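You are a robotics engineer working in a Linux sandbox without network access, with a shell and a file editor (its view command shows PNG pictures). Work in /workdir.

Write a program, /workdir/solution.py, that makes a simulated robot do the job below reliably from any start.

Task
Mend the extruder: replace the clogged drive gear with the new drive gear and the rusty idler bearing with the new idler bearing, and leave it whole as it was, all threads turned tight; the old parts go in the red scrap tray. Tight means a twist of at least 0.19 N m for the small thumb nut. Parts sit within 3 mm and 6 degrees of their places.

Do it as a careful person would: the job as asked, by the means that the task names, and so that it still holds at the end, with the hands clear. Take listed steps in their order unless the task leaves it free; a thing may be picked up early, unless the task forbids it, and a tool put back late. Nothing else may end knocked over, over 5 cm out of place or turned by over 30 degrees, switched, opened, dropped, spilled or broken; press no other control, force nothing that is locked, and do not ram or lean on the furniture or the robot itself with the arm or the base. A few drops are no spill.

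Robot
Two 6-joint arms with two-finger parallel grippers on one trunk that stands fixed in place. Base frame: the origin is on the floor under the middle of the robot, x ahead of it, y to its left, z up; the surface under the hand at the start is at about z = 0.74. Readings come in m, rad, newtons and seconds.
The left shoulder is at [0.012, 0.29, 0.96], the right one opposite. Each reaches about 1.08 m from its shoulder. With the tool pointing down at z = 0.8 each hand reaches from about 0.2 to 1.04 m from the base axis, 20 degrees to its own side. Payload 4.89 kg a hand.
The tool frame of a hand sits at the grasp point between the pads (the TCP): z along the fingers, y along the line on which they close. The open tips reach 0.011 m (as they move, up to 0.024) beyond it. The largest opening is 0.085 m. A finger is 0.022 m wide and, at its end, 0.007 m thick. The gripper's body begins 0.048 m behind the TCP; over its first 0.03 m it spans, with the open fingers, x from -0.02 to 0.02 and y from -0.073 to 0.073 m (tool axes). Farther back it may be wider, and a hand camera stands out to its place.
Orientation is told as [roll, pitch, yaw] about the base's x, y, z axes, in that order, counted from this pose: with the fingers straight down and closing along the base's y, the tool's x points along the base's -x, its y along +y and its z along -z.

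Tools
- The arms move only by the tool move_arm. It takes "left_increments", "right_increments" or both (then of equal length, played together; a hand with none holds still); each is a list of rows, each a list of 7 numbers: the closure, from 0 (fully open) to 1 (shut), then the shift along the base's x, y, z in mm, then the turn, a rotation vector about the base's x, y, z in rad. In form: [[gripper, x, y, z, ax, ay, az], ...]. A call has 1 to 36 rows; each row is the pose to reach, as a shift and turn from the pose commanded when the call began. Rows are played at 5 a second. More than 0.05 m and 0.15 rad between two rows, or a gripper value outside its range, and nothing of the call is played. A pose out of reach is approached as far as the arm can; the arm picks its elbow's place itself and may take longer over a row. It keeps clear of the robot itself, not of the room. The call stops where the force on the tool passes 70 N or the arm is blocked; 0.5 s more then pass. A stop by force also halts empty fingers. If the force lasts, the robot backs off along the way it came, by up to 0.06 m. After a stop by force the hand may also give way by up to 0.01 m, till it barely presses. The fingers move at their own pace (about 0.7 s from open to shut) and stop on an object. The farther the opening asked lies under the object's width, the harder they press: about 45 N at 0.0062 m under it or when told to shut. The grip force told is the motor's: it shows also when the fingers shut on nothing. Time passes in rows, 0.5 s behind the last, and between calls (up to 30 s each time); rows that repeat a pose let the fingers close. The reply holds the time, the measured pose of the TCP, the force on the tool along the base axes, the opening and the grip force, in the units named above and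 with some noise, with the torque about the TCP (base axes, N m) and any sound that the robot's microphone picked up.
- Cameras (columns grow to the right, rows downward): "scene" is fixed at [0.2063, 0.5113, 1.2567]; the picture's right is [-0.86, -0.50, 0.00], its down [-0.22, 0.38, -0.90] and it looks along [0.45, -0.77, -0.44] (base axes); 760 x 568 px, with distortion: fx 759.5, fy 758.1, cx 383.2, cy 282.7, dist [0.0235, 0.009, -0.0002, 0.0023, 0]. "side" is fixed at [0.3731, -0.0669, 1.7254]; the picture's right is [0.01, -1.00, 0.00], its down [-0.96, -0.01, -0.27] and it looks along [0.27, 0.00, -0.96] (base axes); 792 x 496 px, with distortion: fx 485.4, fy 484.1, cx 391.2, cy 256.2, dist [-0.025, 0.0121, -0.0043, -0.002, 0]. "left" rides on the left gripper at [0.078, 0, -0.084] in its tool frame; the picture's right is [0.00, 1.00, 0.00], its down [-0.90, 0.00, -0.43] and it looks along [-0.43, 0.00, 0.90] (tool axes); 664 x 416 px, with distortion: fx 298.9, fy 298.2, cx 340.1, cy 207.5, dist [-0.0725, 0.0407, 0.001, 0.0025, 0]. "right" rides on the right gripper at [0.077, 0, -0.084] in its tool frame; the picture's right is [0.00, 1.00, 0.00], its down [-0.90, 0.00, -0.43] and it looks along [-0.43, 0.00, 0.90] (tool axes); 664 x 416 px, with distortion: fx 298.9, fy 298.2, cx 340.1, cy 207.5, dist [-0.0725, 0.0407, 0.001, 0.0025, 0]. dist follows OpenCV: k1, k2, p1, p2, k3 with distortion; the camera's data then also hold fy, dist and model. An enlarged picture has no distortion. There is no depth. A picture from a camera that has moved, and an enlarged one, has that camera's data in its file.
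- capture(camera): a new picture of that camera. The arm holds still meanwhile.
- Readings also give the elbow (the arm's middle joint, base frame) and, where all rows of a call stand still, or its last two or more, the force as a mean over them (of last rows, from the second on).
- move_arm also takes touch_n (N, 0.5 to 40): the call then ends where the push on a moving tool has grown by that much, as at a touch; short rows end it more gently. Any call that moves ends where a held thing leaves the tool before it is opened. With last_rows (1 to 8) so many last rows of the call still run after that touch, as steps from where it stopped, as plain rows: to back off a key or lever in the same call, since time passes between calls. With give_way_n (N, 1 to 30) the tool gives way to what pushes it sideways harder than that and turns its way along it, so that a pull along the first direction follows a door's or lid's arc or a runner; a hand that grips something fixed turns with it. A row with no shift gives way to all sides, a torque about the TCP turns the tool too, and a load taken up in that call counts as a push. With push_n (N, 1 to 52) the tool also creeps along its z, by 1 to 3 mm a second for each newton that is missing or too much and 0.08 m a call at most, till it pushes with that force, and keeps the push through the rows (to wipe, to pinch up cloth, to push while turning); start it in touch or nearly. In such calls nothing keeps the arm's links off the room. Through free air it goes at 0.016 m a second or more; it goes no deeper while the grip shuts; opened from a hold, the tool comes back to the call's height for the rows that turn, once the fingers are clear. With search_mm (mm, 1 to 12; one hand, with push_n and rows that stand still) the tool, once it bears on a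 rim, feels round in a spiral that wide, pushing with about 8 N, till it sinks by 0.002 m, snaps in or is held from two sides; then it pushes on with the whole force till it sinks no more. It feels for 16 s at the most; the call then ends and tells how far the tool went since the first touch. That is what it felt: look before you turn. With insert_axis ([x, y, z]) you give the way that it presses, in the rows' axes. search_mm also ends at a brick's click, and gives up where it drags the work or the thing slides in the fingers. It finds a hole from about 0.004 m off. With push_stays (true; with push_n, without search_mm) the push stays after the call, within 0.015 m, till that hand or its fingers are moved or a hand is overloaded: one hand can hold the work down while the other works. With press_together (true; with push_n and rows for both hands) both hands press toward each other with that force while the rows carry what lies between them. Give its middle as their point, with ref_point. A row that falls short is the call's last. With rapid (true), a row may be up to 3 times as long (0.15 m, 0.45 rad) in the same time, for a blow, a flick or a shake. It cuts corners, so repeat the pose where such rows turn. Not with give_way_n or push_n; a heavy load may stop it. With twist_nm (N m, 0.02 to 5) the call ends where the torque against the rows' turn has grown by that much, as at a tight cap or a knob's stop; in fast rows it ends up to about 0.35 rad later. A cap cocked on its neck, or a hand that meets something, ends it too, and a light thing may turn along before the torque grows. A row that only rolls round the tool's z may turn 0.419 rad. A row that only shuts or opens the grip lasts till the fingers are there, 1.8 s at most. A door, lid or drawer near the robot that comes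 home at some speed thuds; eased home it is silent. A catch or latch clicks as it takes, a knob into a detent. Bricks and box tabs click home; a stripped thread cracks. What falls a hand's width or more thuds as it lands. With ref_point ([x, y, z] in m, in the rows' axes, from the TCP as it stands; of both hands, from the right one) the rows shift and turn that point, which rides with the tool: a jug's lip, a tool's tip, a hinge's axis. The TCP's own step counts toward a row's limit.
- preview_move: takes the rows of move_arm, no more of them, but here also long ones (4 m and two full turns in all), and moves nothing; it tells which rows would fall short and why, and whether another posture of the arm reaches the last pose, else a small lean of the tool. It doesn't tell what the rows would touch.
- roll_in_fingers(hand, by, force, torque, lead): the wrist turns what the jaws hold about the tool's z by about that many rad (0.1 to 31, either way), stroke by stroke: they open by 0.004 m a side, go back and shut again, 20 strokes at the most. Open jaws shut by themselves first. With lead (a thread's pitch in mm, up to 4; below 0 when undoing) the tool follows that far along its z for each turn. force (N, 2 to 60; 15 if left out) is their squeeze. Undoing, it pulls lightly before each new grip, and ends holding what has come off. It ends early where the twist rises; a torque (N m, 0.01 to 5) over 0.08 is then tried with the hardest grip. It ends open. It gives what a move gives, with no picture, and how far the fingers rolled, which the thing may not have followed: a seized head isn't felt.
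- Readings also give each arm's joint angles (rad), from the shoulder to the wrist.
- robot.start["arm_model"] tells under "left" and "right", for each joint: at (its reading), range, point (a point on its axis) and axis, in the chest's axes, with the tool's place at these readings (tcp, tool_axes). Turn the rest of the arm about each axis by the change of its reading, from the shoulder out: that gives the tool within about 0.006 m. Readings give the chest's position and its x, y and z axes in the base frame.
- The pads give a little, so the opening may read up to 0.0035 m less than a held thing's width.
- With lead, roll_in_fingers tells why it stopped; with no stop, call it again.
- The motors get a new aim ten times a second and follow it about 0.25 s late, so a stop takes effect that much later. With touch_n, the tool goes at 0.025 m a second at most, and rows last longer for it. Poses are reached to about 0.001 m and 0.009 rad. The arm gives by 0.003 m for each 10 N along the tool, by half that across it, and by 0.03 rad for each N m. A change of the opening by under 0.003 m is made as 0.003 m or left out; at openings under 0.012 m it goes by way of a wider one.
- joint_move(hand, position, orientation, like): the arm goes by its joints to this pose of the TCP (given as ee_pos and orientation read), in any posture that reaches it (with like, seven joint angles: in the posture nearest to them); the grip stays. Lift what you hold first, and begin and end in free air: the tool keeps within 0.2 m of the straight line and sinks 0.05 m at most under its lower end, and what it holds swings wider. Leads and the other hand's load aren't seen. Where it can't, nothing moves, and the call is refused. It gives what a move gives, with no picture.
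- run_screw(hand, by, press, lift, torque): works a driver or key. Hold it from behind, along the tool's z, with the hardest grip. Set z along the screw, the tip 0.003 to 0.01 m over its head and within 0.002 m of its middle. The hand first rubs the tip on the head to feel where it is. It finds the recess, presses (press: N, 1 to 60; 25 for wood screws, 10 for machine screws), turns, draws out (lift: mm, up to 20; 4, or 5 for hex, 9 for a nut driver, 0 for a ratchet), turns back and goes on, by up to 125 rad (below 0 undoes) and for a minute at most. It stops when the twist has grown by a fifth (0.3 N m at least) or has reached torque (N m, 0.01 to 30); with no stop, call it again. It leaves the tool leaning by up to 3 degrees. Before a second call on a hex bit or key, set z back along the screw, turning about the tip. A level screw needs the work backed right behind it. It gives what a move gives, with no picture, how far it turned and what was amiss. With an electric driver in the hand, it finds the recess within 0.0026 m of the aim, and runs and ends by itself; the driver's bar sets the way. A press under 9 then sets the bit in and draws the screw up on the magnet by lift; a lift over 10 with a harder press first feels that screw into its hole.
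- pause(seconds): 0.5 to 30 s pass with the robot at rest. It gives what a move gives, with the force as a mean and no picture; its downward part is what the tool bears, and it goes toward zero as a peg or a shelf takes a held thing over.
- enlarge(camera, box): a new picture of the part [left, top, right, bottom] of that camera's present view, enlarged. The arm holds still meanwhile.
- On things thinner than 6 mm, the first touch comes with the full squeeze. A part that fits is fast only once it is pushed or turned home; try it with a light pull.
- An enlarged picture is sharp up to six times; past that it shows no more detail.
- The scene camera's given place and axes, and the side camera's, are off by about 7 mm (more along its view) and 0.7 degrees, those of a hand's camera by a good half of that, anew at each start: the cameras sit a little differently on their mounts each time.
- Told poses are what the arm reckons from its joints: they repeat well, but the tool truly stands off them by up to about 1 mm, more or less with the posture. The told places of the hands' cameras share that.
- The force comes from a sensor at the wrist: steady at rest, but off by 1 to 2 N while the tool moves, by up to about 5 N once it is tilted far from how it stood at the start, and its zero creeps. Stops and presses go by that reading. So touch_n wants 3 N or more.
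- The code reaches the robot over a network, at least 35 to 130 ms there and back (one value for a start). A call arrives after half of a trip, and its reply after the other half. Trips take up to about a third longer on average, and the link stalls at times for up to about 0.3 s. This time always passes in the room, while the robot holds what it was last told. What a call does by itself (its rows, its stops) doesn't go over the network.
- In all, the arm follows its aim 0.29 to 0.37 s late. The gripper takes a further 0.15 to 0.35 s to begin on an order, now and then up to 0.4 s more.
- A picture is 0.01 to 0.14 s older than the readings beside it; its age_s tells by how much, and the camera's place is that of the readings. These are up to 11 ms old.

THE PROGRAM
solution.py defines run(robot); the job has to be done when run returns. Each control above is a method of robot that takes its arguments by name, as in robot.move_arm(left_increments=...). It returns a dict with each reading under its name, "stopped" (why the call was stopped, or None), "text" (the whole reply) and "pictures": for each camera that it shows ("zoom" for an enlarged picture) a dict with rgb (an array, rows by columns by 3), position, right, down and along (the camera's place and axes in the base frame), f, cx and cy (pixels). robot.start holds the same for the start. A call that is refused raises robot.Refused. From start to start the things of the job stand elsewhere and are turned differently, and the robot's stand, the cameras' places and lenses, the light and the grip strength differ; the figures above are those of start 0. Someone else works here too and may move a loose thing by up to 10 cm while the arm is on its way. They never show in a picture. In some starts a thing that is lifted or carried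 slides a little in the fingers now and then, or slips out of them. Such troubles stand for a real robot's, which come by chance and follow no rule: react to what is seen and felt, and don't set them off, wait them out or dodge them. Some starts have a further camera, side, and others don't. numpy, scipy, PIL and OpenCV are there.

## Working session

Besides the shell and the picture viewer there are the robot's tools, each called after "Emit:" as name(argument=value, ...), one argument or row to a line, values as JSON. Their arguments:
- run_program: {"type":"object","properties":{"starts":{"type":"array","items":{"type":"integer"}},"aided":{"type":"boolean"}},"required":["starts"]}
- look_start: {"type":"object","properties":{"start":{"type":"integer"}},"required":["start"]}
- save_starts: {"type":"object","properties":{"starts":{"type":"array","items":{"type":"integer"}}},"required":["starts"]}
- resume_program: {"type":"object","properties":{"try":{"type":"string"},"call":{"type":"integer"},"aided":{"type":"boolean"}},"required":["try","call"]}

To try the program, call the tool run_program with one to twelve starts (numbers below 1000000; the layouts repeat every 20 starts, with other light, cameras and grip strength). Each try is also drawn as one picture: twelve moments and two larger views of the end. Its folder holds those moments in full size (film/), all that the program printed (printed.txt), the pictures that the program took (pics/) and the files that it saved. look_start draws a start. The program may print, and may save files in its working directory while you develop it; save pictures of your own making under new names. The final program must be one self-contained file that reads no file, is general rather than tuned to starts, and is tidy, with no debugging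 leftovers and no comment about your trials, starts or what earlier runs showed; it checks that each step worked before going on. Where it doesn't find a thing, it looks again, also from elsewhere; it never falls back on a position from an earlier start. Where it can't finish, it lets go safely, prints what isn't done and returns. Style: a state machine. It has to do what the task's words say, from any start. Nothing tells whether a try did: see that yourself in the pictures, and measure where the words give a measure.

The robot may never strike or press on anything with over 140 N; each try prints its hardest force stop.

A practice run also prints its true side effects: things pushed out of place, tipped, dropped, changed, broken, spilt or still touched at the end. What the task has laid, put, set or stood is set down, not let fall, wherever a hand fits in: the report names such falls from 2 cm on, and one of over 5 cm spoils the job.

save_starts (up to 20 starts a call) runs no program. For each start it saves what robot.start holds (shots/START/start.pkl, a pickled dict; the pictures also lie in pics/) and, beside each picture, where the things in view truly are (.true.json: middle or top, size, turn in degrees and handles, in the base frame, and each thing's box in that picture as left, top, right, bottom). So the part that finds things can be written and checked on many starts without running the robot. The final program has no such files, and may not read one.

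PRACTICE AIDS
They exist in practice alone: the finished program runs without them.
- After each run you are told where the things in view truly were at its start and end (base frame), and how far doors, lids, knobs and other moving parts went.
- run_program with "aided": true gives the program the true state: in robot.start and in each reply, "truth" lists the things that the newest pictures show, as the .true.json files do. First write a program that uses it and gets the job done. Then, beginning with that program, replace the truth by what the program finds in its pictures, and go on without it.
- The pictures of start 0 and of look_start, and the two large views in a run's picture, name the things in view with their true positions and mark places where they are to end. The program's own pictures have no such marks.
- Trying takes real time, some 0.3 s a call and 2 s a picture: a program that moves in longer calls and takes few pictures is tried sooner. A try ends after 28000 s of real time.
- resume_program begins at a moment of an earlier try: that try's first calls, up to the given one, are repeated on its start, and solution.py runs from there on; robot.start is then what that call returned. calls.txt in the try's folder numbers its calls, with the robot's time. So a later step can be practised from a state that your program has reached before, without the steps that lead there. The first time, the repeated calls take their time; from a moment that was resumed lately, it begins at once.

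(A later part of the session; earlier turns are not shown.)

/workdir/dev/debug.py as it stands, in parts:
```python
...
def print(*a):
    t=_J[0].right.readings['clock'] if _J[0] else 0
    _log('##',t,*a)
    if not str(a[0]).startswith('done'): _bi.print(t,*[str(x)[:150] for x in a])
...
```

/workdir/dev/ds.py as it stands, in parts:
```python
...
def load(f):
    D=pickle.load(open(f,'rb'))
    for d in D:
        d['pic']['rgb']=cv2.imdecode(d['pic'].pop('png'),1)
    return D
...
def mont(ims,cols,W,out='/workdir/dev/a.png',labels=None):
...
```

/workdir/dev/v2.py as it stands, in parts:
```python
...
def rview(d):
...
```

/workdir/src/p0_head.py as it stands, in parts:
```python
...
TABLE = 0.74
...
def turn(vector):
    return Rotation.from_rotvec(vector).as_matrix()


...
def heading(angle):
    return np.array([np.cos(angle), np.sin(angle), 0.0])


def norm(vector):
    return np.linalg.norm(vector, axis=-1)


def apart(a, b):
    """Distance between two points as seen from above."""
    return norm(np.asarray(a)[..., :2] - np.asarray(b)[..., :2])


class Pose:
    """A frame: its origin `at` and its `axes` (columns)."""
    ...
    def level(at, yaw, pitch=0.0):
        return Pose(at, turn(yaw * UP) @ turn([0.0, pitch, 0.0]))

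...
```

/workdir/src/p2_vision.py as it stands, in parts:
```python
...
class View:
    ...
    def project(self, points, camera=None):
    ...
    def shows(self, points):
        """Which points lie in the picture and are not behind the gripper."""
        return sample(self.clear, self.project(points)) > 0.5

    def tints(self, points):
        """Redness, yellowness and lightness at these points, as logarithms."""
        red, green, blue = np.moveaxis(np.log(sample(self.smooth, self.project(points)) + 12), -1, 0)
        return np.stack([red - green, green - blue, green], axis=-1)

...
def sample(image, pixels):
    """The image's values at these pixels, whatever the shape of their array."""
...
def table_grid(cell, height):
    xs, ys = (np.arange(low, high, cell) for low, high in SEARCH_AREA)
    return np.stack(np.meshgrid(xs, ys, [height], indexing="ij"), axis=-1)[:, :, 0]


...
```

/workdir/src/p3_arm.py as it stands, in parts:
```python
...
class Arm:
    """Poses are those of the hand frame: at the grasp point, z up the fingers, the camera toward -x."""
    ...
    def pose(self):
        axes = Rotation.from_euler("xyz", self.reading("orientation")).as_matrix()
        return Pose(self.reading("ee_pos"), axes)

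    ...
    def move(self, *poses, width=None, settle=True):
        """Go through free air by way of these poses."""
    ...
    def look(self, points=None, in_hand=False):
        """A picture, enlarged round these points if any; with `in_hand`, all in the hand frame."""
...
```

```bash
cd /workdir; cat dev/debug.py dev/base.py dev/v2.py dev/lg.sh dev/ds.py; ls runs/022_start116 runs/022_start116/film; ls shots | head -80
```

```text
# ======================= development instrumentation =======================
import pickle as _pk, time as _tm, traceback as _tb, builtins as _bi
_LOG=open('log.txt','w'); _DATA=[]; _T={}; _J=[None]; _T0=_tm.time(); _NC=[0]
np.set_printoptions(suppress=True,linewidth=250)
def _log(*a): _bi.print(*a,file=_LOG,flush=True)
def print(*a):
    t=_J[0].right.readings['clock'] if _J[0] else 0
    _log('##',t,*a)
    if not str(a[0]).startswith('done'): _bi.print(t,*[str(x)[:150] for x in a])
def _r(x,k=1,n=1): return np.round(np.asarray(x,float)*k,n).tolist()
class _Rob:
    def __init__(s,r): s._r=r; s.start=r.start; s.Refused=r.Refused
    def __getattr__(s,name):
        def f(**k):
            _NC[0]+=1
            o=getattr(s._r,name)(**k); t=o.get('truth') or []
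            for x in (t['things'] if isinstance(t,dict) else t): _T[x['name']]=x
            s.last=o
            if name in('capture','enlarge'):
                p=dict(list(o['pictures'].values())[0]); p['png']=cv2.imencode('.png',p.pop('rgb'))[1]; j=_J[0]
                a=getattr(j,k['camera'],None) if j else None
                if isinstance(a,Arm):
                    _DATA.append(dict(call=_NC[0],hand=a.side,pic=p,pos=a.pose.at,R=a.pose.axes@np.diag([-1.,1,-1]),opening=a.opening,mount=(a.mount.at,a.mount.axes),camera=(a.camera.at,a.camera.axes),table=a.table,wood=a.wood,truth=list(t['things'] if isinstance(t,dict) else t),held=a.held and a.held.name,grip=a.grip and (a.grip.at,a.grip.axes),fits=[]))
                _log(f'[{_NC[0]}] pic #{len(_DATA)-1}',name,k.get('box'))
            return o
        return f
def _where():
    return '<'.join([f.name for f in _tb.extract_stack()[::-1] if not f.name.startswith(('_','<')) and f.name not in('f','run')][:3])
_play=Arm.play
def _play2(s,poses,widths=None,**k):
    try: return _play(s,poses,widths,**k)
    finally:
        o=s.robot.last if hasattr(s.robot,'last') else {}
        extra=' | '.join(l for l in o.get('text','').split('chest axes')[-1].split('\n')[1:] if l and not l.startswith('stopped'))[:200]
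        _log(f'[{_NC[0]}]',s.readings['clock'],s.side[0],_where(),len(poses),k or '','p',_r(s.pose.at,1000),'e',_r(s.pose.at-poses[-1].at,1000),'o',_r(s.reading('orientation'),1,3),'F',_r(s.force),'Tz',s.reading('torque')[2],'w',_r(s.opening,1000),s.readings[s.side+'_finger_force'],(o.get('stopped') or '')[:110],extra)
Arm.play=_play2
_refine=refine
def _refine2(views,shape,pose,doubt,reach=1.2*MM):
    f=_refine(views,shape,pose,doubt,reach)
    nm={id(v):k for k,v in globals().items() if isinstance(v,Shape)}.get(id(shape),'BODY')
    _log('    fit',_where(),nm,'q',round(f.quality,2),_r(f.pose.at,1000,2),'rpy',_r(Rotation.from_matrix(f.pose.axes).as_euler('xyz',degrees=True)))
    if _DATA: _DATA[-1]['fits'].append((nm,[tuple(map(float,p)) for p in shape.edges],[tuple(map(float,p)) for p in shape.solids],f.pose.at,f.pose.axes,f.quality,_where()))
    return f
refine=_refine2
def run(robot):
    try:
        _J[0]=Job(_Rob(robot)); _J[0].run()
    except Exception:
        _log(_tb.format_exc()); _bi.print(_tb.format_exc()[-700:])
    finally:
        _pk.dump(_DATA,open('data.pkl','wb')); _bi.print('real',round(_tm.time()-_T0),'cpu',round(_tm.process_time()),'pics',len(_DATA))
import numpy as np, cv2, pickle, time
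from scipy.spatial.transform import Rotation as Rot
R0=np.diag([-1.,1,-1])
def rot(o): return Rot.from_euler('xyz',o).as_matrix()@R0
def Rz(a): return Rot.from_rotvec([0,0,a]).as_matrix()
class B:
    def __init__(s,robot):
        s.r=robot; s.last=robot.start; s.g={h:max(0,min(1,1-robot.start[h+'_opening']/0.085)) for h in('left','right')}; s.n=0
    def call(s,name,**k):
        o=getattr(s.r,name)(**k)
        if 'left_ee_pos' in o or 'right_ee_pos' in o:
            s.last={**s.last,**o}
        return o
    def pos(s,h): return np.array(s.last[h+'_ee_pos'],float)
    def R(s,h): return rot(s.last[h+'_orientation'])
    def go(s,h,p=None,R=None,g=None,step=0.04,hold=0,**k):
        p0,Ra=s.pos(h),s.R(h)
        d=np.zeros(3) if p is None else np.array(p)-p0
        w=np.zeros(3) if R is None else Rot.from_matrix(R@Ra.T).as_rotvec()
        if g is not None: s.g[h]=g
        n=max(1,int(np.ceil(max(np.linalg.norm(d)/step,np.linalg.norm(w)/0.14))))
        rows=[[s.g[h],*(d*1000*i/n),*(w*i/n)] for i in range(1,n+1)]
        rows+= [rows[-1]]*hold
        rows=[[float(x) for x in r] for r in rows]
        return s.call('move_arm',**{h+'_increments':rows},**k)
    def save(s,name,o):
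        pickle.dump({k:v for k,v in o.items()},open(name+'.pkl','wb'))
        for c,p in o['pictures'].items(): cv2.imwrite(f'{name}_{c}.png',p['rgb'][...,::-1])
    def brief(s,tag,h,o=None):
        o=o or s.last
        print(tag,'t',o.get('clock'),'p',o.get(h+'_ee_pos'),'o',o.get(h+'_orientation'),'F',o.get(h+'_wrist_force'),'T',o.get(h+'_torque'),'open',o.get(h+'_opening'),'gf',o.get(h+'_finger_force'),'stop',o.get('stopped'))
def proj(p,X):
    d=np.asarray(X,float)-p['position']
    x,y,z=d@p['right'],d@p['down'],d@p['along']
    x=x/z;y=y/z
    if 'dist' in p and p['dist'] is not None:
        k1,k2,p1,p2,k3=p['dist'];r2=x*x+y*y;f=1+k1*r2+k2*r2*r2+k3*r2**3
        x,y=x*f+2*p1*x*y+p2*(r2+2*x*x),y*f+p1*(r2+2*y*y)+2*p2*x*y
    return np.stack([p['f']*x+p['cx'],p.get('fy',p['f'])*y+p['cy']],-1)
def thing(o,name): return [t for t in (o['truth']['things'] if isinstance(o['truth'],dict) else o['truth']) if t['name']==name]
def snap(b,h,name,tgt=None,w=70):
    o=b.call('capture',camera=h)
    if tgt is None: b.save(name,{**b.last,**o}); return o
    u=proj(o['pictures'][h],tgt); hh=w*416/664
    l=int(np.clip(u[0]-w,0,663-2*w)); t=int(np.clip(u[1]-hh,0,415-2*hh))
    o=b.call('enlarge',camera=h,box=[l,t,int(l+2*w),int(t+2*hh)]); b.save(name,{**b.last,**o}); return o
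def G(w): return 1-w/0.085
def tail(o): return ' | '.join(o['text'].split('chest axes')[1].split('\n')[1:])
def mv(b,h,rows,**k):
    b.g[h]=rows[-1][0]
    return b.call('move_arm',**{h+'_increments':[[float(x) for x in r] for r in rows]},**k)
def yawto(b,h,yaw):
    cur=b.last[h+'_orientation'][2]; q=b.last[h+'_joint angles']
    return yaw-cur
def spin(b,h,q7):
    q=b.last[h+'_joint angles'][6]; d=(q7-q)*(1 if h=='left' else -1); n=int(np.ceil(abs(d)/0.41))
    return mv(b,h,[[b.g[h],0,0,0,0,0,d*i/n] for i in range(1,n+1)])
T0=time.time()
def rt(): return round(time.time()-T0,1)
exec(open('/workdir/dev/v1.py').read())
def rview(d):
    told=camera_pose(d['pic']); hand=told*Pose(*d['camera']).inverse()
    bl=[hand(p.shell(8*MM)) for p in finger_solids(d['opening'])]
    if d['held']:
        sh=NUT if 'nut' in d['held'] else COVER if 'cover' in d['held'] else GEAR if 'gear' in d['held'] else BEARING
        if not (d['fits'] and 'measure_grip' in d['fits'][0][6]): bl+=[hand(Pose(*d['grip'])(p.shell(8*MM))) for p in sh.solids]
    if d['fits'] and 'measure_grip' in d['fits'][0][6]:
        return View(d['pic'],Pose(*d['camera']),Pose(*d['mount']),[p.shell(8*MM) for p in finger_solids(d['opening'])])
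    return View(d['pic'],told,Pose(*d['mount']),bl)
def fshape(f):
    return globals()[f[0]] if f[0]!='BODY' else Shape([Prism(*p) for p in f[1]],[Prism(*p) for p in f[2]])
def show(items,cols=2,W=900,gamma=0.6,k=-1):
    ims=[];lab=[];C={}
    for run,i in items:
        D=C.get(run) or C.setdefault(run,load(glob.glob(f'/workdir/runs/{run}*/data.pkl')[0])); d=D[i]; v=rview(d)
        if d['fits']: f=d['fits'][k]; ims.append(draw(v,fshape(f),Pose(f[3],f[4]),gamma=gamma)); lab.append(f'{run} #{i} {f[0]} {f[5]:.2f}')
        else: ims.append(d['pic']['rgb']); lab.append(f'{run} #{i}')
    mont(ims,cols,W,labels=lab)
if __name__=='__main__' and len(sys.argv)>2:
    a=sys.argv[3:]; show([(x.split(':')[0],int(i)) for x in a for i in x.split(':')[1].split(',')],int(sys.argv[1]),int(sys.argv[2]))
#!/bin/sh
# lg.sh RUN from-regex to-regex [width]
awk -v a="$2" -v b="$3" '$0~a{f=1} f{print} f&&$0~b&&!($0~a){exit}' /workdir/runs/$1*/log.txt | sed -e 's/stopped in row \([0-9]*\) ([a-z ]*): /STOP\1 /; s/the force on the tool changed by.*/touch/; s/; the commanded pose.*//; s/, /,/g; s/{.touch_n.: 4.0}//' | cut -c1-${4:-200}
import pickle,glob,cv2,numpy as np
def load(f):
    D=pickle.load(open(f,'rb'))
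    for d in D:
        d['pic']['rgb']=cv2.imdecode(d['pic'].pop('png'),1)
    return D
def sets(): return {int(f.split('start')[1].split('/')[0]):f for f in sorted(glob.glob('/workdir/runs/01[789]_*/data.pkl'))}
def mont(ims,cols,W,out='/workdir/dev/a.png',labels=None):
    o=[]
    for i,im in enumerate(ims):
        H=int(W*ims[0].shape[0]/ims[0].shape[1])
        im=cv2.resize(np.ascontiguousarray(im[...,::-1]),(W,H),interpolation=cv2.INTER_AREA)
        if labels: cv2.putText(im,str(labels[i]),(3,12),0,.45,(255,0,255),1)
        o.append(im)
    while len(o)%cols: o.append(np.zeros_like(o[0]))
    cv2.imwrite(out,np.vstack([np.hstack(o[i:i+cols]) for i in range(0,len(o),cols)]))
runs/022_start116:
calls.txt
data.pkl
film
film.png
log.txt
pics
printed.txt
solution.py

runs/022_start116/film:
00_0s.png
01_29s.png
02_59s.png
03_92s.png
04_125s.png
05_161s.png
06_210s.png
07_262s.png
08_326s.png
09_431s.png
10_532s.png
11_650s.png
0
1
10
11
12
13
14
15
16
17
18
19
2
21
22
23
24
25
26
27
28
29
3
30
31
32
33
34
35
36
37
38
39
4
40
41
42
43
44
45
46
47
48
49
5
50
51
52
53
54
55
56
57
58
59
6
60
7
8
9
```

View /workdir/start0/pics/000_scene.png

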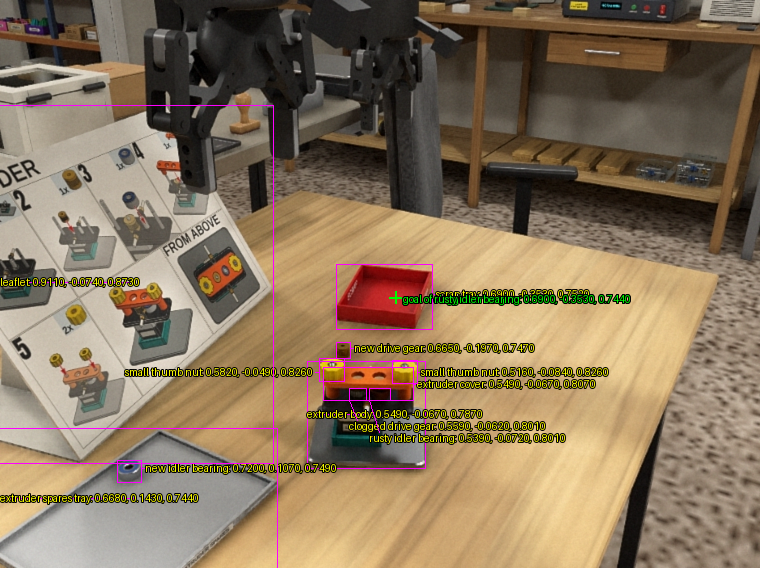

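View /workdir/start0/pics/000_side.png

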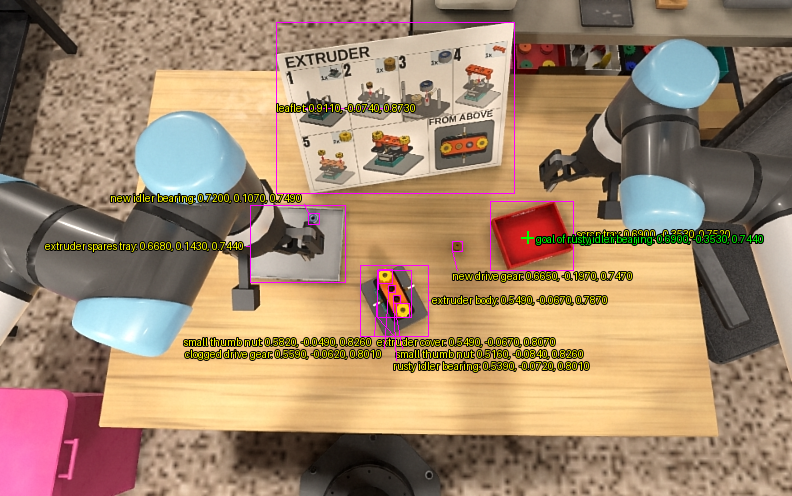

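```bash
cd /workdir; cat dev/v1.py | head -60; python3 - <<'E'
import json,glob
f=sorted(glob.glob('shots/15/pics/*.true.json'))
print(f)
print(open(f[0]).read()[:2500])
E
```

```text
import sys; sys.path.insert(0,'/workdir/dev')
from ds import *
for f in ('p0_head','p1_shapes','p2_vision'): exec(open(f'/workdir/src/{f}.py').read())
FLIP=np.diag([-1.,1,-1])
def mkview(d,mount=None): return View(d['pic'],camera_pose(d['pic']),mount or Pose([0,0,0]),[Pose(d['pos'],d['R']@FLIP)(p.shell(8*MM)) for p in finger_solids(d['opening'])])
def tpose(d,name):
    t=d['truth'][name]; return Pose.level([*t['centre'][:2],t['foot_top_z'][0]],np.radians(t['yaw']))
def draw(v,shape,pose,up=2,gamma=0.75):
    im=cv2.resize((255*(v.rgb/255)**gamma).astype(np.uint8),None,fx=up,fy=up,interpolation=cv2.INTER_CUBIC)
    m=match(v,shape,pose,0.3*MM); e=np.abs(misfit(m,pose,v.mount)); px=v.project(pose(m.points))
    for p,ee,s in zip(px,e,m.strength):
        c=(0,255,0) if ee<max(.25*MM,.8*m.scale) and s>.5 else (255,0,255)
        cv2.circle(im,tuple(np.round(((p+.5)*up-.5)*16).astype(int).tolist()),20,c,-1,cv2.LINE_AA,4)
    return im
def ortho(v,pose,z,hx,hy,res):
    X,Y=np.meshgrid(np.arange(-hx,hx,res)+res/2,-np.arange(-hy,hy,res)-res/2)
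    uv=v.project(pose(np.dstack([X,Y,0*X+z]))).astype(np.float32)
    return np.clip(cv2.remap(v.rgb,uv[...,0],uv[...,1],cv2.INTER_CUBIC),0,255).astype(np.uint8)
def old(f,h='right',mount=None):
    from base import rot
    o=pickle.load(open('/workdir/runs/'+f+'.pkl','rb'))
    return mkview(dict(pic=list(o['pictures'].values())[0],pos=o[h+'_ee_pos'],R=rot(o[h+'_orientation']),opening=o[h+'_opening']),mount)
['shots/15/pics/000_left.true.json', 'shots/15/pics/000_right.true.json', 'shots/15/pics/000_scene.true.json', 'shots/15/pics/000_side.true.json']
{"time_s": 0.0, "things": [{"name": "extruder body", "centre": [0.605, -0.113, 0.787], "size": [0.12, 0.1, 0.095], "yaw": -98.0, "tilt": 0, "foot_top_z": [0.74, 0.835], "box": [108, 134, 219, 217]}, {"name": "new drive gear", "centre": [0.754, 0.057, 0.747], "size": [0.018, 0.018, 0.014], "yaw": 49.0, "tilt": 0, "foot_top_z": [0.74, 0.754], "box": [290, 251, 302, 265]}, {"name": "new idler bearing", "centre": [0.497, 0.014, 0.745], "size": [0.022, 0.022, 0.01], "yaw": 57.0, "tilt": 0, "foot_top_z": [0.74, 0.75], "box": [244, 86, 263, 104]}, {"name": "extruder cover", "centre": [0.605, -0.113, 0.807], "size": [0.092, 0.032, 0.026], "yaw": -98.0, "tilt": 0, "foot_top_z": [0.794, 0.82], "box": [110, 174, 191, 207]}, {"name": "small thumb nut", "centre": [0.61, -0.077, 0.826], "size": [0.025, 0.025, 0.012], "yaw": -98.0, "tilt": 0, "foot_top_z": [0.82, 0.832], "box": [162, 186, 186, 208]}, {"name": "small thumb nut", "centre": [0.6, -0.15, 0.826], "size": [0.025, 0.025, 0.012], "yaw": -98.0, "tilt": 0, "foot_top_z": [0.82, 0.832], "box": [101, 179, 128, 201]}, {"name": "clogged drive gear", "centre": [0.607, -0.102, 0.801], "size": [0.018, 0.018, 0.014], "yaw": -98.0, "tilt": 0, "foot_top_z": [0.794, 0.808], "box": [154, 180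, 170, 196]}, {"name": "rusty idler bearing", "centre": [0.604, -0.124, 0.801], "size": [0.022, 0.022, 0.01], "yaw": -98.0, "tilt": 0, "foot_top_z": [0.796, 0.806], "box": [137, 176, 155, 194]}, {"name": "red scrap tray", "top": [0.746, -0.274, 0.744], "size": [0.128, 0.098], "yaw": -84.0}, {"name": "scrap tray", "centre": [0.746, -0.274, 0.752], "size": [0.14, 0.11, 0.024], "yaw": -84.0, "tilt": 0, "foot_top_z": [0.74, 0.764], "box": [38, 219, 155, 287]}, {"name": "extruder spares tray", "centre": [0.725, 0.19, 0.744], "size": [0.2, 0.16, 0.009], "yaw": -90.0, "tilt": 0, "foot_top_z": [0.74, 0.749], "box": [314, 197, 446, 284]}]}
```

View /workdir/dev/m_scene.png

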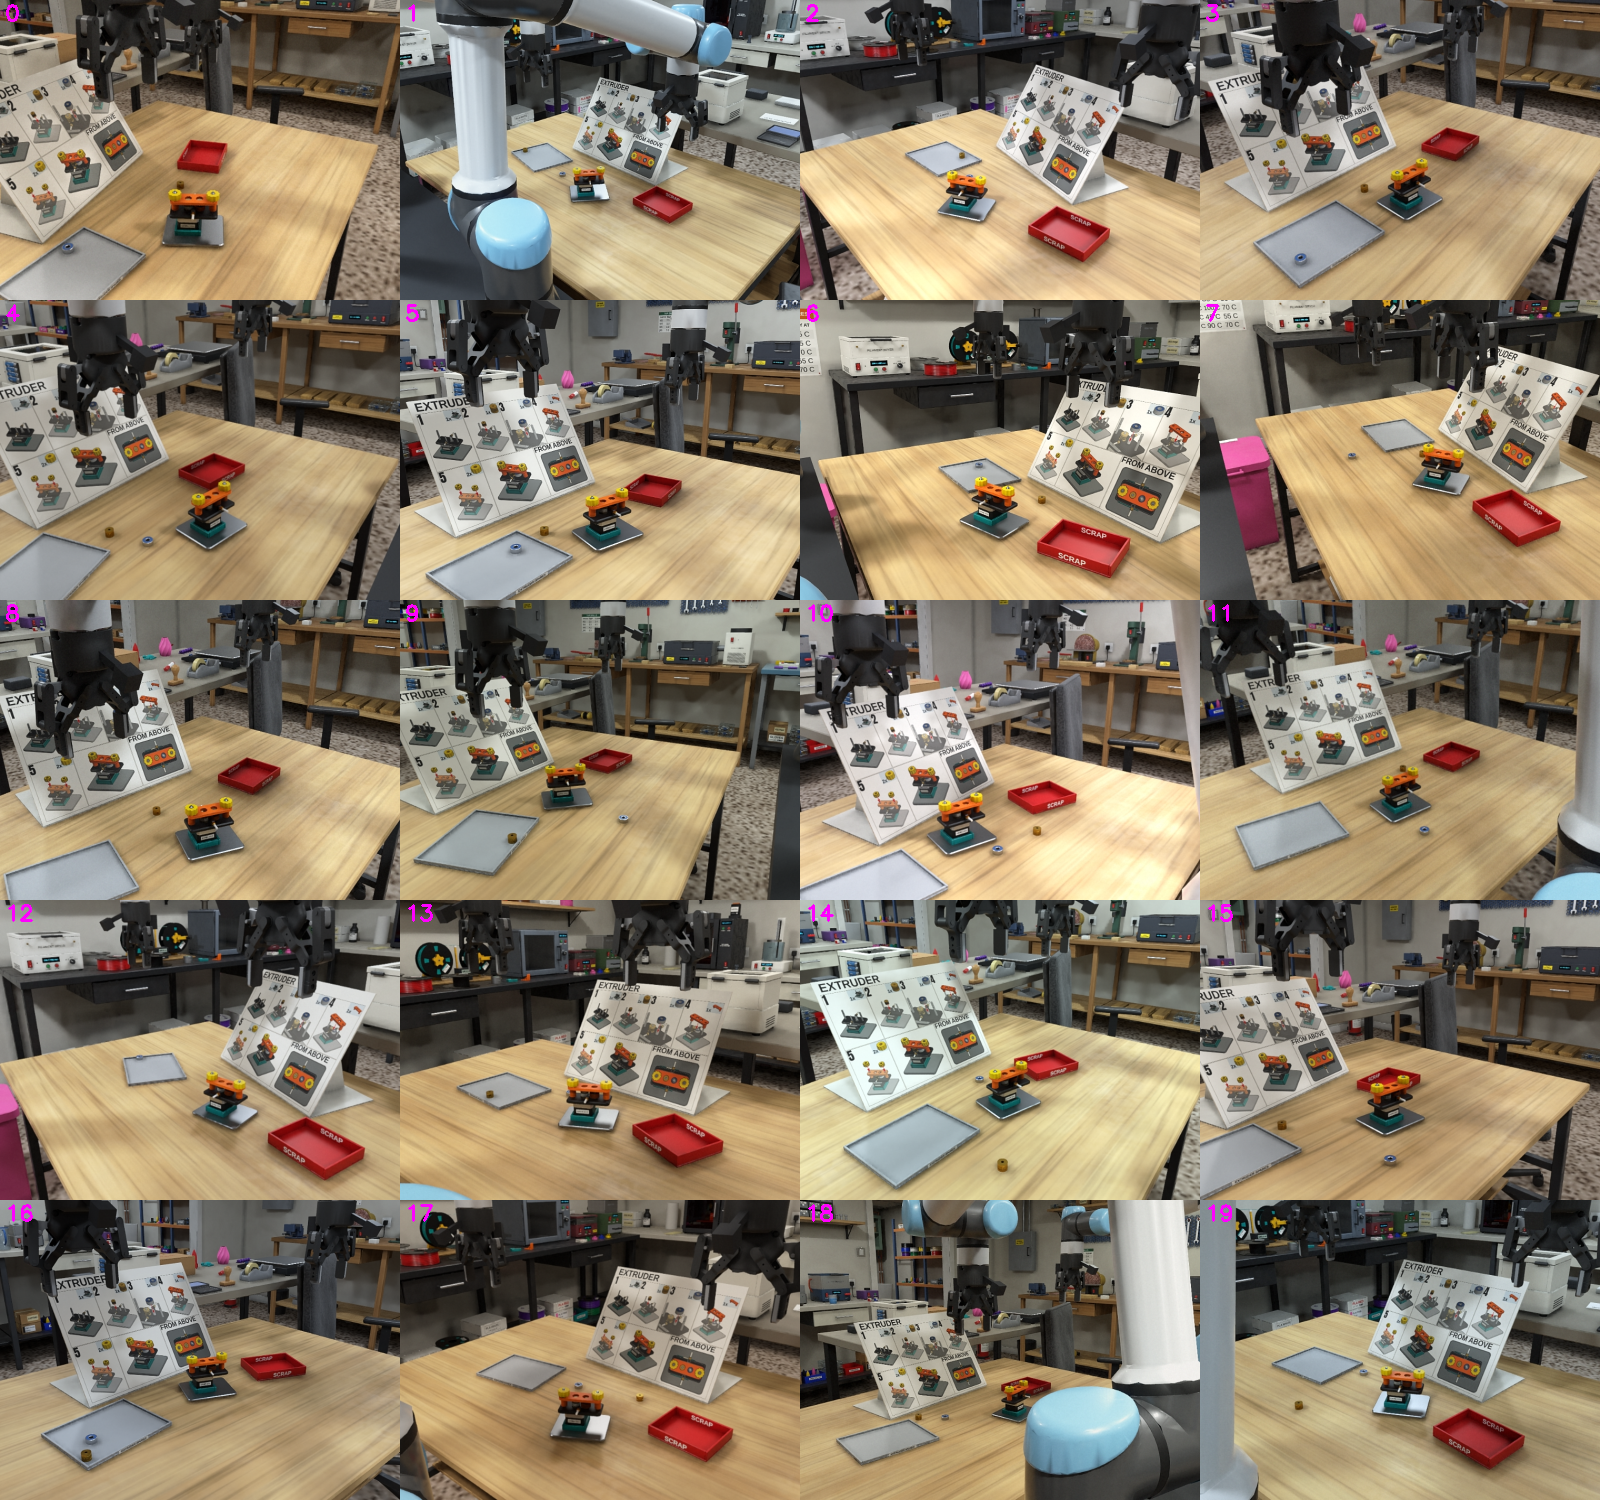

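```bash
cd /workdir; cat > dev/g1.py <<'E'
exec(open('/workdir/dev/v2.py').read().split("if __name__")[0])
ims=[];lab=[]
for f in sorted(glob.glob('/workdir/runs/022_*/data.pkl')):
    D=load(f); d=D[0]; v=rview(d)
    g=table_grid(0.004,TABLE); seen=v.shows(g)
    t=v.tints(g); wood=np.median(t[seen&(apart(g,[.5,0])<.4)],axis=0)
    im=np.clip(sample(v.rgb,v.project(g)),0,255)*seen[...,None]
    un=norm((t-wood)*[1,1,0.15])
    m=np.dstack([np.clip(un/0.3,0,1)*255]*3)*seen[...,None]
    ims.append(np.hstack([im[::-1,::-1],m[::-1,::-1]]).astype(np.uint8)); lab.append(f.split('/')[-2])
mont(ims,3,620,labels=lab)
E
python3 dev/g1.py
```

```text
(no output)
```

View /workdir/dev/a.png

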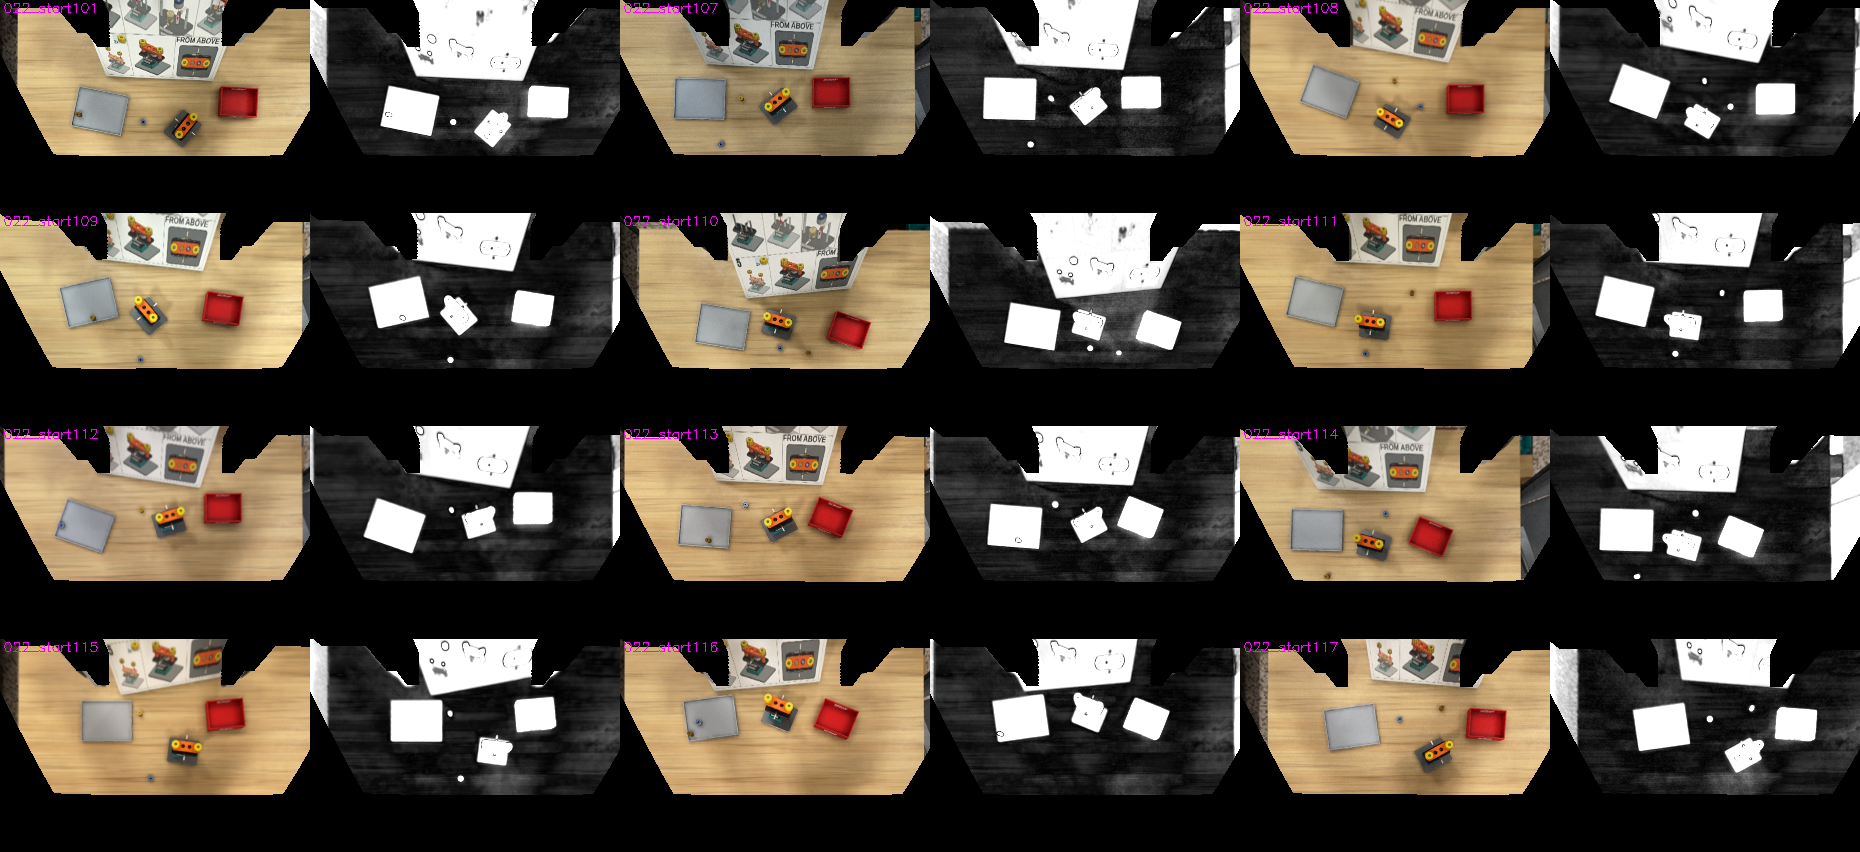

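```bash
cd /workdir; cat dev/kin.py; python3 - <<'E'
import pickle,numpy as np
s=pickle.load(open('shots/15/start.pkl','rb'))
for h in ('left','right'):
    m=s['arm_model'][h]
    print(h)
    for k,v in m.items(): print(' ',k,np.round(np.array(v,float),3).tolist())
print(s['chest position'])
E
grep -n "##" runs/022_start110/log.txt | head -30;  grep -n "##" runs/022_start117/log.txt | head -30; grep -n "##" runs/022_start116/log.txt | head -30; head -5 runs/022_start116/calls.txt | cut -c1-200
```

```text
import numpy as np,pickle,cv2
from scipy.spatial.transform import Rotation as Rot
def fk(m,q,chest=np.array([0,0,.96])):
    R=np.eye(3);t=np.zeros(3);P=[];A=[]
    for p,a,q0,qq in zip(m['point'],m['axis'],m['at'],q):
        p=R@np.array(p)+t;a=R@np.array(a,float);P.append(p+chest);A.append(a)
        D=Rot.from_rotvec(a*(qq-q0)).as_matrix()
        R=D@R;t=D@(t-p)+p
    return np.array(P),np.array(A),R@np.array(m['tcp'])+t+chest,R@np.array(m['tool_axes']).T
left
  at [0.3, 0.146, 0.0, 1.585, 1.73, 1.571, 0.3]
  range [[-2.967, 2.967], [-1.658, 1.955], [0.0, 0.0], [0.035, 2.862], [-1.152, 4.765], [-2.967, 2.967], [-3.054, 3.054]]
  point [[0.06, 0.42, 0.0], [0.019, 0.288, 0.0], [0.019, 0.288, 0.0], [0.117, 0.395, 0.42], [0.487, 0.281, 0.358], [0.449, 0.16, 0.358], [0.545, 0.13, 0.258]]
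  axis [[0.0, 0.0, -1.0], [0.295, 0.955, 0.0], [0.0, 0.0, 0.0], [0.295, 0.955, 0.0], [-0.295, -0.955, 0.0], [0.955, -0.295, -0.0], [0.0, 0.0, 1.0]]
  slides [0.0, 0.0, 0.0, 0.0, 0.0, 0.0, 0.0]
  tcp [0.545, 0.13, 0.116]
  tool_axes [[-1.0, 0.0, 0.0], [0.0, 1.0, 0.0], [-0.0, 0.0, -1.0]]
right
  at [-0.254, 0.208, 0.0, 1.676, 1.884, 1.571, -0.255]
  range [[-2.967, 2.967], [-1.658, 1.955], [0.0, 0.0], [0.035, 2.862], [-1.152, 4.765], [-2.967, 2.967], [-3.054, 3.054]]
  point [[0.06, -0.42, 0.0], [0.095, -0.286, 0.0], [0.095, -0.286, 0.0], [0.147, -0.435, 0.416], [0.508, -0.529, 0.295], [0.54, -0.406, 0.295], [0.636, -0.432, 0.195]]
  axis [[0.0, 0.0, 1.0], [0.252, 0.968, 0.0], [0.0, 0.0, 0.0], [0.252, 0.968, 0.0], [-0.252, -0.968, 0.0], [-0.968, 0.252, 0.001], [-0.001, -0.0, -1.0]]
  slides [0.0, 0.0, 0.0, 0.0, 0.0, 0.0, 0.0]
  tcp [0.636, -0.432, 0.053]
  tool_axes [[-1.0, -0.001, 0.001], [-0.001, 1.0, -0.0], [-0.001, -0.0, -1.0]]
[-0.0001, 0.0, 0.9598]
21:## 7.3 done: find everything
48:## 40.0 done: calibrate the left camera
74:## 66.5 done: calibrate the right camera
110:## 158.6 done: take the first thumb nut off
146:## 250.6 done: take the second thumb nut off
166:## 278.4 done: take the cover off
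176:## 281.2 done: tell the gear's end from the bearing's
200:## 308.7 done: scrap the clogged gear
252:## 408.0 done: scrap the rusty bearing
279:## 441.9 done: fit the new gear
307:## 475.0 done: fit the new bearing
317:## 483.4 trouble at 'put the cover on': the cover was not where it had been
333:## 503.8 trouble at 'put the cover on': the cover was not where it had been
347:## 520.8 trouble at 'put the cover on': the cover was not where it had been
361:## 538.0 trouble at 'put the cover on': the cover was not where it had been
375:## 554.9 trouble at 'put the cover on': the cover was not where it had been
389:## 572.1 trouble at 'put the cover on': the cover was not where it had been
391:## 575.4 NOT DONE: put the cover on
392:## 575.4 NOT DONE: tighten the first thumb nut
393:## 575.4 NOT DONE: tighten the second thumb nut
394:## 575.4 NOT DONE: inspect the work
21:## 8.4 done: find everything
48:## 37.0 done: calibrate the left camera
74:## 62.3 done: calibrate the right camera
110:## 152.7 done: take the first thumb nut off
139:## 233.4 trouble at 'take the second thumb nut off': the second thumb nut slipped out of the right hand
140:## 233.4 done: take the second thumb nut off
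160:## 260.8 done: take the cover off
170:## 263.7 done: tell the gear's end from the bearing's
194:## 289.4 done: scrap the clogged gear
254:## 404.7 done: scrap the rusty bearing
283:## 445.2 done: fit the new gear
311:## 477.1 done: fit the new bearing
316:## 479.4 trouble at 'put the cover on': the cover was not where it had been
360:## 523.3 trouble at 'put the cover on': cannot find the cover
404:## 567.6 trouble at 'put the cover on': cannot find the cover
448:## 611.4 trouble at 'put the cover on': cannot find the cover
492:## 655.4 trouble at 'put the cover on': cannot find the cover
536:## 699.0 trouble at 'put the cover on': cannot find the cover
538:## 702.1 NOT DONE: put the cover on
539:## 702.1 NOT DONE: tighten the first thumb nut
540:## 702.1 NOT DONE: tighten the second thumb nut
541:## 702.1 NOT DONE: inspect the work
21:## 6.5 done: find everything
48:## 36.9 done: calibrate the left camera
74:## 64.3 done: calibrate the right camera
110:## 157.9 done: take the first thumb nut off
145:## 250.7 done: take the second thumb nut off
165:## 278.5 done: take the cover off
175:## 281.3 done: tell the gear's end from the bearing's
199:## 309.1 done: scrap the clogged gear
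266:## 446.3 done: scrap the rusty bearing
279:## 459.6 trouble at 'fit the new gear': the new gear slipped out of the left hand
321:## 499.6 trouble at 'fit the new gear': cannot find the new gear
359:## 536.8 trouble at 'fit the new gear': cannot find the new gear
397:## 574.2 trouble at 'fit the new gear': cannot find the new gear
435:## 611.1 trouble at 'fit the new gear': cannot find the new gear
473:## 648.0 trouble at 'fit the new gear': cannot find the new gear
475:## 650.2 NOT DONE: fit the new gear
476:## 650.2 NOT DONE: fit the new bearing
477:## 650.2 NOT DONE: put the cover on
478:## 650.2 NOT DONE: tighten the first thumb nut
479:## 650.2 NOT DONE: tighten the second thumb nut
480:## 650.2 NOT DONE: inspect the work
1 1.0 s move_arm
2 2.0 s move_arm
3 4.2 s move_arm
4 6.5 s move_arm
5 6.6 s capture
```

```bash
cd /workdir; sed -n 136,143p runs/022_start117/log.txt | cut -c1-260; python3 - <<'E'
import sys; sys.path.insert(0,'dev')
from ds import *
for r in (117,110,116):
    D=load(f'runs/022_start{r}/data.pkl')
    last={}
    for d in D:
        for t in d['truth']:
            if 'centre' in t and (t.get('tilt',0)>20): last[t['name']]=(d['call'],t['centre'],t['yaw'],t['tilt'],t['size'],t['foot_top_z'])
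    print(r,last)
    print([ (t['name'],t.get('centre')) for t in D[0]['truth']])
E
sed -n 305,318p runs/022_start110/log.txt | cut -c1-200; sed -n 275,283p runs/022_start116/log.txt | cut -c1-200
```

```text
[90] 227.5 r draw_off<take_nut_off 3  p [565.8, -126.6, 857.4] e [0.2, 0.0, -1.0] o [-0.002, -0.002, 2.95] F [-0.0, -0.3, -0.6] Tz 0.0 w 24.9 48.2  
[91] 228.9 r feel<draw_off<take_nut_off 4 {'touch_n': 4.0} p [565.8, -126.4, 867.0] e [0.2, 0.2, -0.2] o [-0.002, -0.002, 2.95] F [0.0, 0.1, -0.7] Tz -0.01 w 24.9 47.9  
[92] 233.4 r move<travel<hover 26  p [458.6, -148.2, 894.9] e [33.6, 6.8, -0.4] o [-0.001, -0.005, 0.702] F [0.0, 0.1, -0.3] Tz 0.02 w 0.0 39.1 stopped in row 19 (right hand): the held thing left the tool; the commanded pose is now the measured one heard: thud
## 233.4 trouble at 'take the second thumb nut off': the second thumb nut slipped out of the right hand
## 233.4 done: take the second thumb nut off
[93] 237.1 r move<travel<hover 15  p [583.7, -159.1, 895.2] e [-0.2, -0.3, -0.1] o [0.0, 0.003, -1.051] F [0.2, 0.0, -0.5] Tz -0.01 w 44.9 0.1  
[94] pic #16 enlarge [179, 81, 515, 292]
    fit best<locate<measure_body BODY q 0.77 [584.31, -159.11, 740.3] rpy [0.0, 0.0, 119.5]
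117 {'small thumb nut': (371, [0.5, -0.112, 0.753], 139.0, 90, [0.025, 0.025, 0.012], [0.735, 0.77]), 'extruder cover': (371, [0.289, -0.073, 0.012], 63.0, 65, [0.092, 0.032, 0.026], [-0.008, 0.031])}
[('extruder body', [0.583, -0.157, 0.787]), ('new drive gear', [0.768, -0.19, 0.747]), ('new idler bearing', [0.724, -0.025, 0.745]), ('extruder cover', [0.583, -0.157, 0.807]), ('small thumb nut', [0.565, -0.124, 0.826]), ('small thumb nut', [0.601, -0.189, 0.826]), ('clogged drive gear', [0.578, -0.147, 0.801]), ('rusty idler bearing', [0.588, -0.166, 0.801]), ('red scrap tray', None)]
110 {}
[('extruder body', [0.602, -0.018, 0.787]), ('new drive gear', [0.491, -0.138, 0.747]), ('new idler bearing', [0.508, -0.024, 0.745]), ('extruder cover', [0.602, -0.018, 0.807]), ('small thumb nut', [0.612, 0.018, 0.826]), ('small thumb nut', [0.591, -0.053, 0.826]), ('clogged drive gear', [0.605, -0.007, 0.801]), ('rusty idler bearing', [0.599, -0.028, 0.801]), ('red scrap tray', None), ('leaflet', [0.824, -0.085, 0.873]), ('extruder spares tray', [0.593, 0.207, 0.744])]
116 {'new drive gear': (340, [0.661, 0.4, 0.749], -43.0, 90, [0.018, 0.018, 0.014], [0.74, 0.759])}
[('extruder body', [0.747, -0.022, 0.787]), ('new drive gear', [0.673, 0.325, 0.751]), ('new idler bearing', [0.718, 0.294, 0.749]), ('extruder cover', [0.747, -0.022, 0.807]), ('small thumb nut', [0.761, 0.013, 0.826]), ('small thumb nut', [0.733, -0.056, 0.826]), ('clogged drive gear', [0.752, -0.011, 0.801]), ('rusty idler bearing', [0.743, -0.032, 0.801]), ('red scrap tray', None)]
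[218] 473.0 r push<press_home<fit_part 3 {'touch_n': 40} p [598.3, -31.4, 830.1] e [0.0, -0.5, -2.0] o [0.002, -0.003, 1.302] F [1.6, 1.3, 1.9] Tz 0.01 w 12.8 0.1  
[219] 475.0 r move<travel<hover 6  p [598.4, -31.1, 894.7] e [-0.1, 0.2, 0.0] o [-0.001, -0.005, 1.293] F [0.7, 0.9, -0.3] Tz -0.01 w 39.6 0.0  
## 475.0 done: fit the new bearing
[220] 478.0 r move<travel<rest 11  p [479.5, -460.2, 1070.2] e [-0.5, -0.2, 0.2] o [0.004, -0.004, 0.0] F [0.5, 0.8, -0.2] Tz -0.02 w 39.6 0.1  
[221] 481.3 l move<travel<hover 13  p [394.6, 40.4, 894.3] e [-0.7, 0.3, -0.6] o [-0.007, -0.004, 1.297] F [-0.1, -0.5, -0.5] Tz 0.0 w 52.0 0.0  
[222] pic #35 enlarge [204, 85, 463, 247]
    fit best<locate<pick COVER q 0.87 [394.47, 40.17, 739.46] rpy [0.0, 0.0, 73.8]
    fit best<locate<pick COVER q 0.86 [394.48, 40.2, 739.43] rpy [0.0, 0.0, 73.8]
[223] 483.4 l move<pick<fetch 5  p [394.3, 40.2, 803.3] e [-0.2, 0.0, -0.1] o [-0.005, 0.004, 1.29] F [0.4, 0.6, -0.3] Tz 0.0 w 44.0 0.0  
[224] pic #36 enlarge [171, 124, 490, 324]
    fit best<locate<pick COVER q 0.02 [396.44, 37.99, 740.36] rpy [0.0, 0.0, 81.6]
    fit best<locate<pick COVER q 0.02 [396.47, 38.08, 740.24] rpy [0.0, 0.0, 81.6]
## 483.4 trouble at 'put the cover on': the cover was not where it had been
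[225] 485.0 l set_fingers<recover 1  p [394.2, 40.2, 803.3] e [-0.1, 0.0, 0.0] o [-0.005, 0.004, 1.29] F [-0.1, 0.8, -0.1] Tz 0.0 w 52.0 0.1  
    fit best<locate<pick GEAR q 0.99 [672.92, 324.29, 744.39] rpy [0.0, 0.0, 0.0]
[201] 456.7 l feel<close_on<pick 8 {'touch_n': 4.0} p [673.6, 324.3, 774.2] e [0.7, 0.0, 0.3] o [0.0, -0.005, 0.0] F [0.4, -0.1, 0.2] Tz 0.01 w 30.0 0.0  
[202] 458.3 l set_fingers<close_on<pick 1  p [673.6, 324.3, 774.1] e [0.7, 0.0, 0.2] o [0.0, -0.007, 0.0] F [0.4, 0.1, 0.2] Tz 0.02 w 17.9 39.1  
[203] 459.6 l move<travel<hover 15  p [672.7, 324.2, 894.6] e [-77.1, 336.0, -0.4] o [0.002, -0.002, 0.0] F [0.1, 0.6, -0.3] Tz 0.01 w 0.0 31.3 stopped in row 4 (left hand): the held thing left the to
## 459.6 trouble at 'fit the new gear': the new gear slipped out of the left hand
[204] 461.8 l move<travel<rest 7  p [479.6, 459.8, 1069.5] e [-0.4, -0.2, -0.5] o [0.002, -0.004, 0.0] F [0.3, -0.4, 0.2] Tz 0.0 w 0.0 31.0  
[205] 465.0 r move<travel<find 12  p [569.8, -39.5, 1159.9] e [-0.2, 0.5, -0.1] o [-0.004, -0.049, 0.0] F [0.4, 0.6, 0.7] Tz 0.0 w 85.2 0.0  
[206] pic #29 capture None
[207] pic #30 enlarge [539, 124, 650, 194]
```

```bash
cd /workdir; cat > dev/x1.py <<'E'

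def run(robot):
    readings=dict(robot.start); readings.setdefault('arm_model',None)
    readings['arm_model']={'left':{'point':[[.06,.42,0]]},'right':{'point':[[.06,-.42,0]]}}
    L,R=Arm(robot,readings,'left'),Arm(robot,readings,'right')
    nut=np.array([.5,-.112,.7525])
    box=nut+np.array(list(product((-.02,.02),repeat=3)))
    R.move(Pose(R.aim.at+[0,0,.03],R.aim.axes),width=.06)
    for i,yaw in enumerate(np.radians([-131,-86,-41,4,49,94])):
        try:
            R.move(Pose.level(nut+[0,0,.16],yaw))
            v=R.look(box); cv2.imwrite(f'n{i}.png',v.rgb[...,::-1])
            if i in (0,1,2,3,4):
                R.move(Pose.level(nut+[0,0,.16]-0.07*heading(yaw),yaw,-0.3))
                v=R.look(box); cv2.imwrite(f'm{i}.png',v.rgb[...,::-1])
        except Exception as e: print(i,e)
    def rep(t,a): print(t,np.round(a.pose.at,3),np.round(a.pose.at-a.aim.at,4),readings[a.side+'_joint angles'],readings[a.side+'_elbow'])
    R.move(Pose.level([.45,-.2,1.0],0))
    for yaw in (0,1.57,-1.57,2.5,-2.5):
        try:
            R.move(Pose.level([.45,-.2,.95],yaw)); R.move(Pose.level([.45,-.2,.95],yaw,1.0)); rep(f'pitch {yaw}',R); R.move(Pose.level([.45,-.2,.95],yaw))
        except Exception as e: print(yaw,e); R.aim=R.pose
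    R.move(Pose.level([.45,-.2,.95],0))
    for gap in (.1,.04,0.015):
        try:
            R.move(Pose([.43,-gap,.92+gap],turn([np.pi/4,0,0])),width=.03); rep('V',R)
            L.move(Pose([.475,gap,.92+gap],turn([-np.pi/4,0,0])),width=.044); rep('V',L)
        except Exception as e: print(gap,e); R.aim=R.pose; L.aim=L.pose
    for c in ('scene','left','right'): cv2.imwrite(c+'.png',robot.capture(camera=c)['pictures'][c]['rgb'][...,::-1])
E
cat src/p0_head.py src/p1_shapes.py src/p2_vision.py src/p3_arm.py dev/x1.py > solution.py
```

```text
(no output)
```

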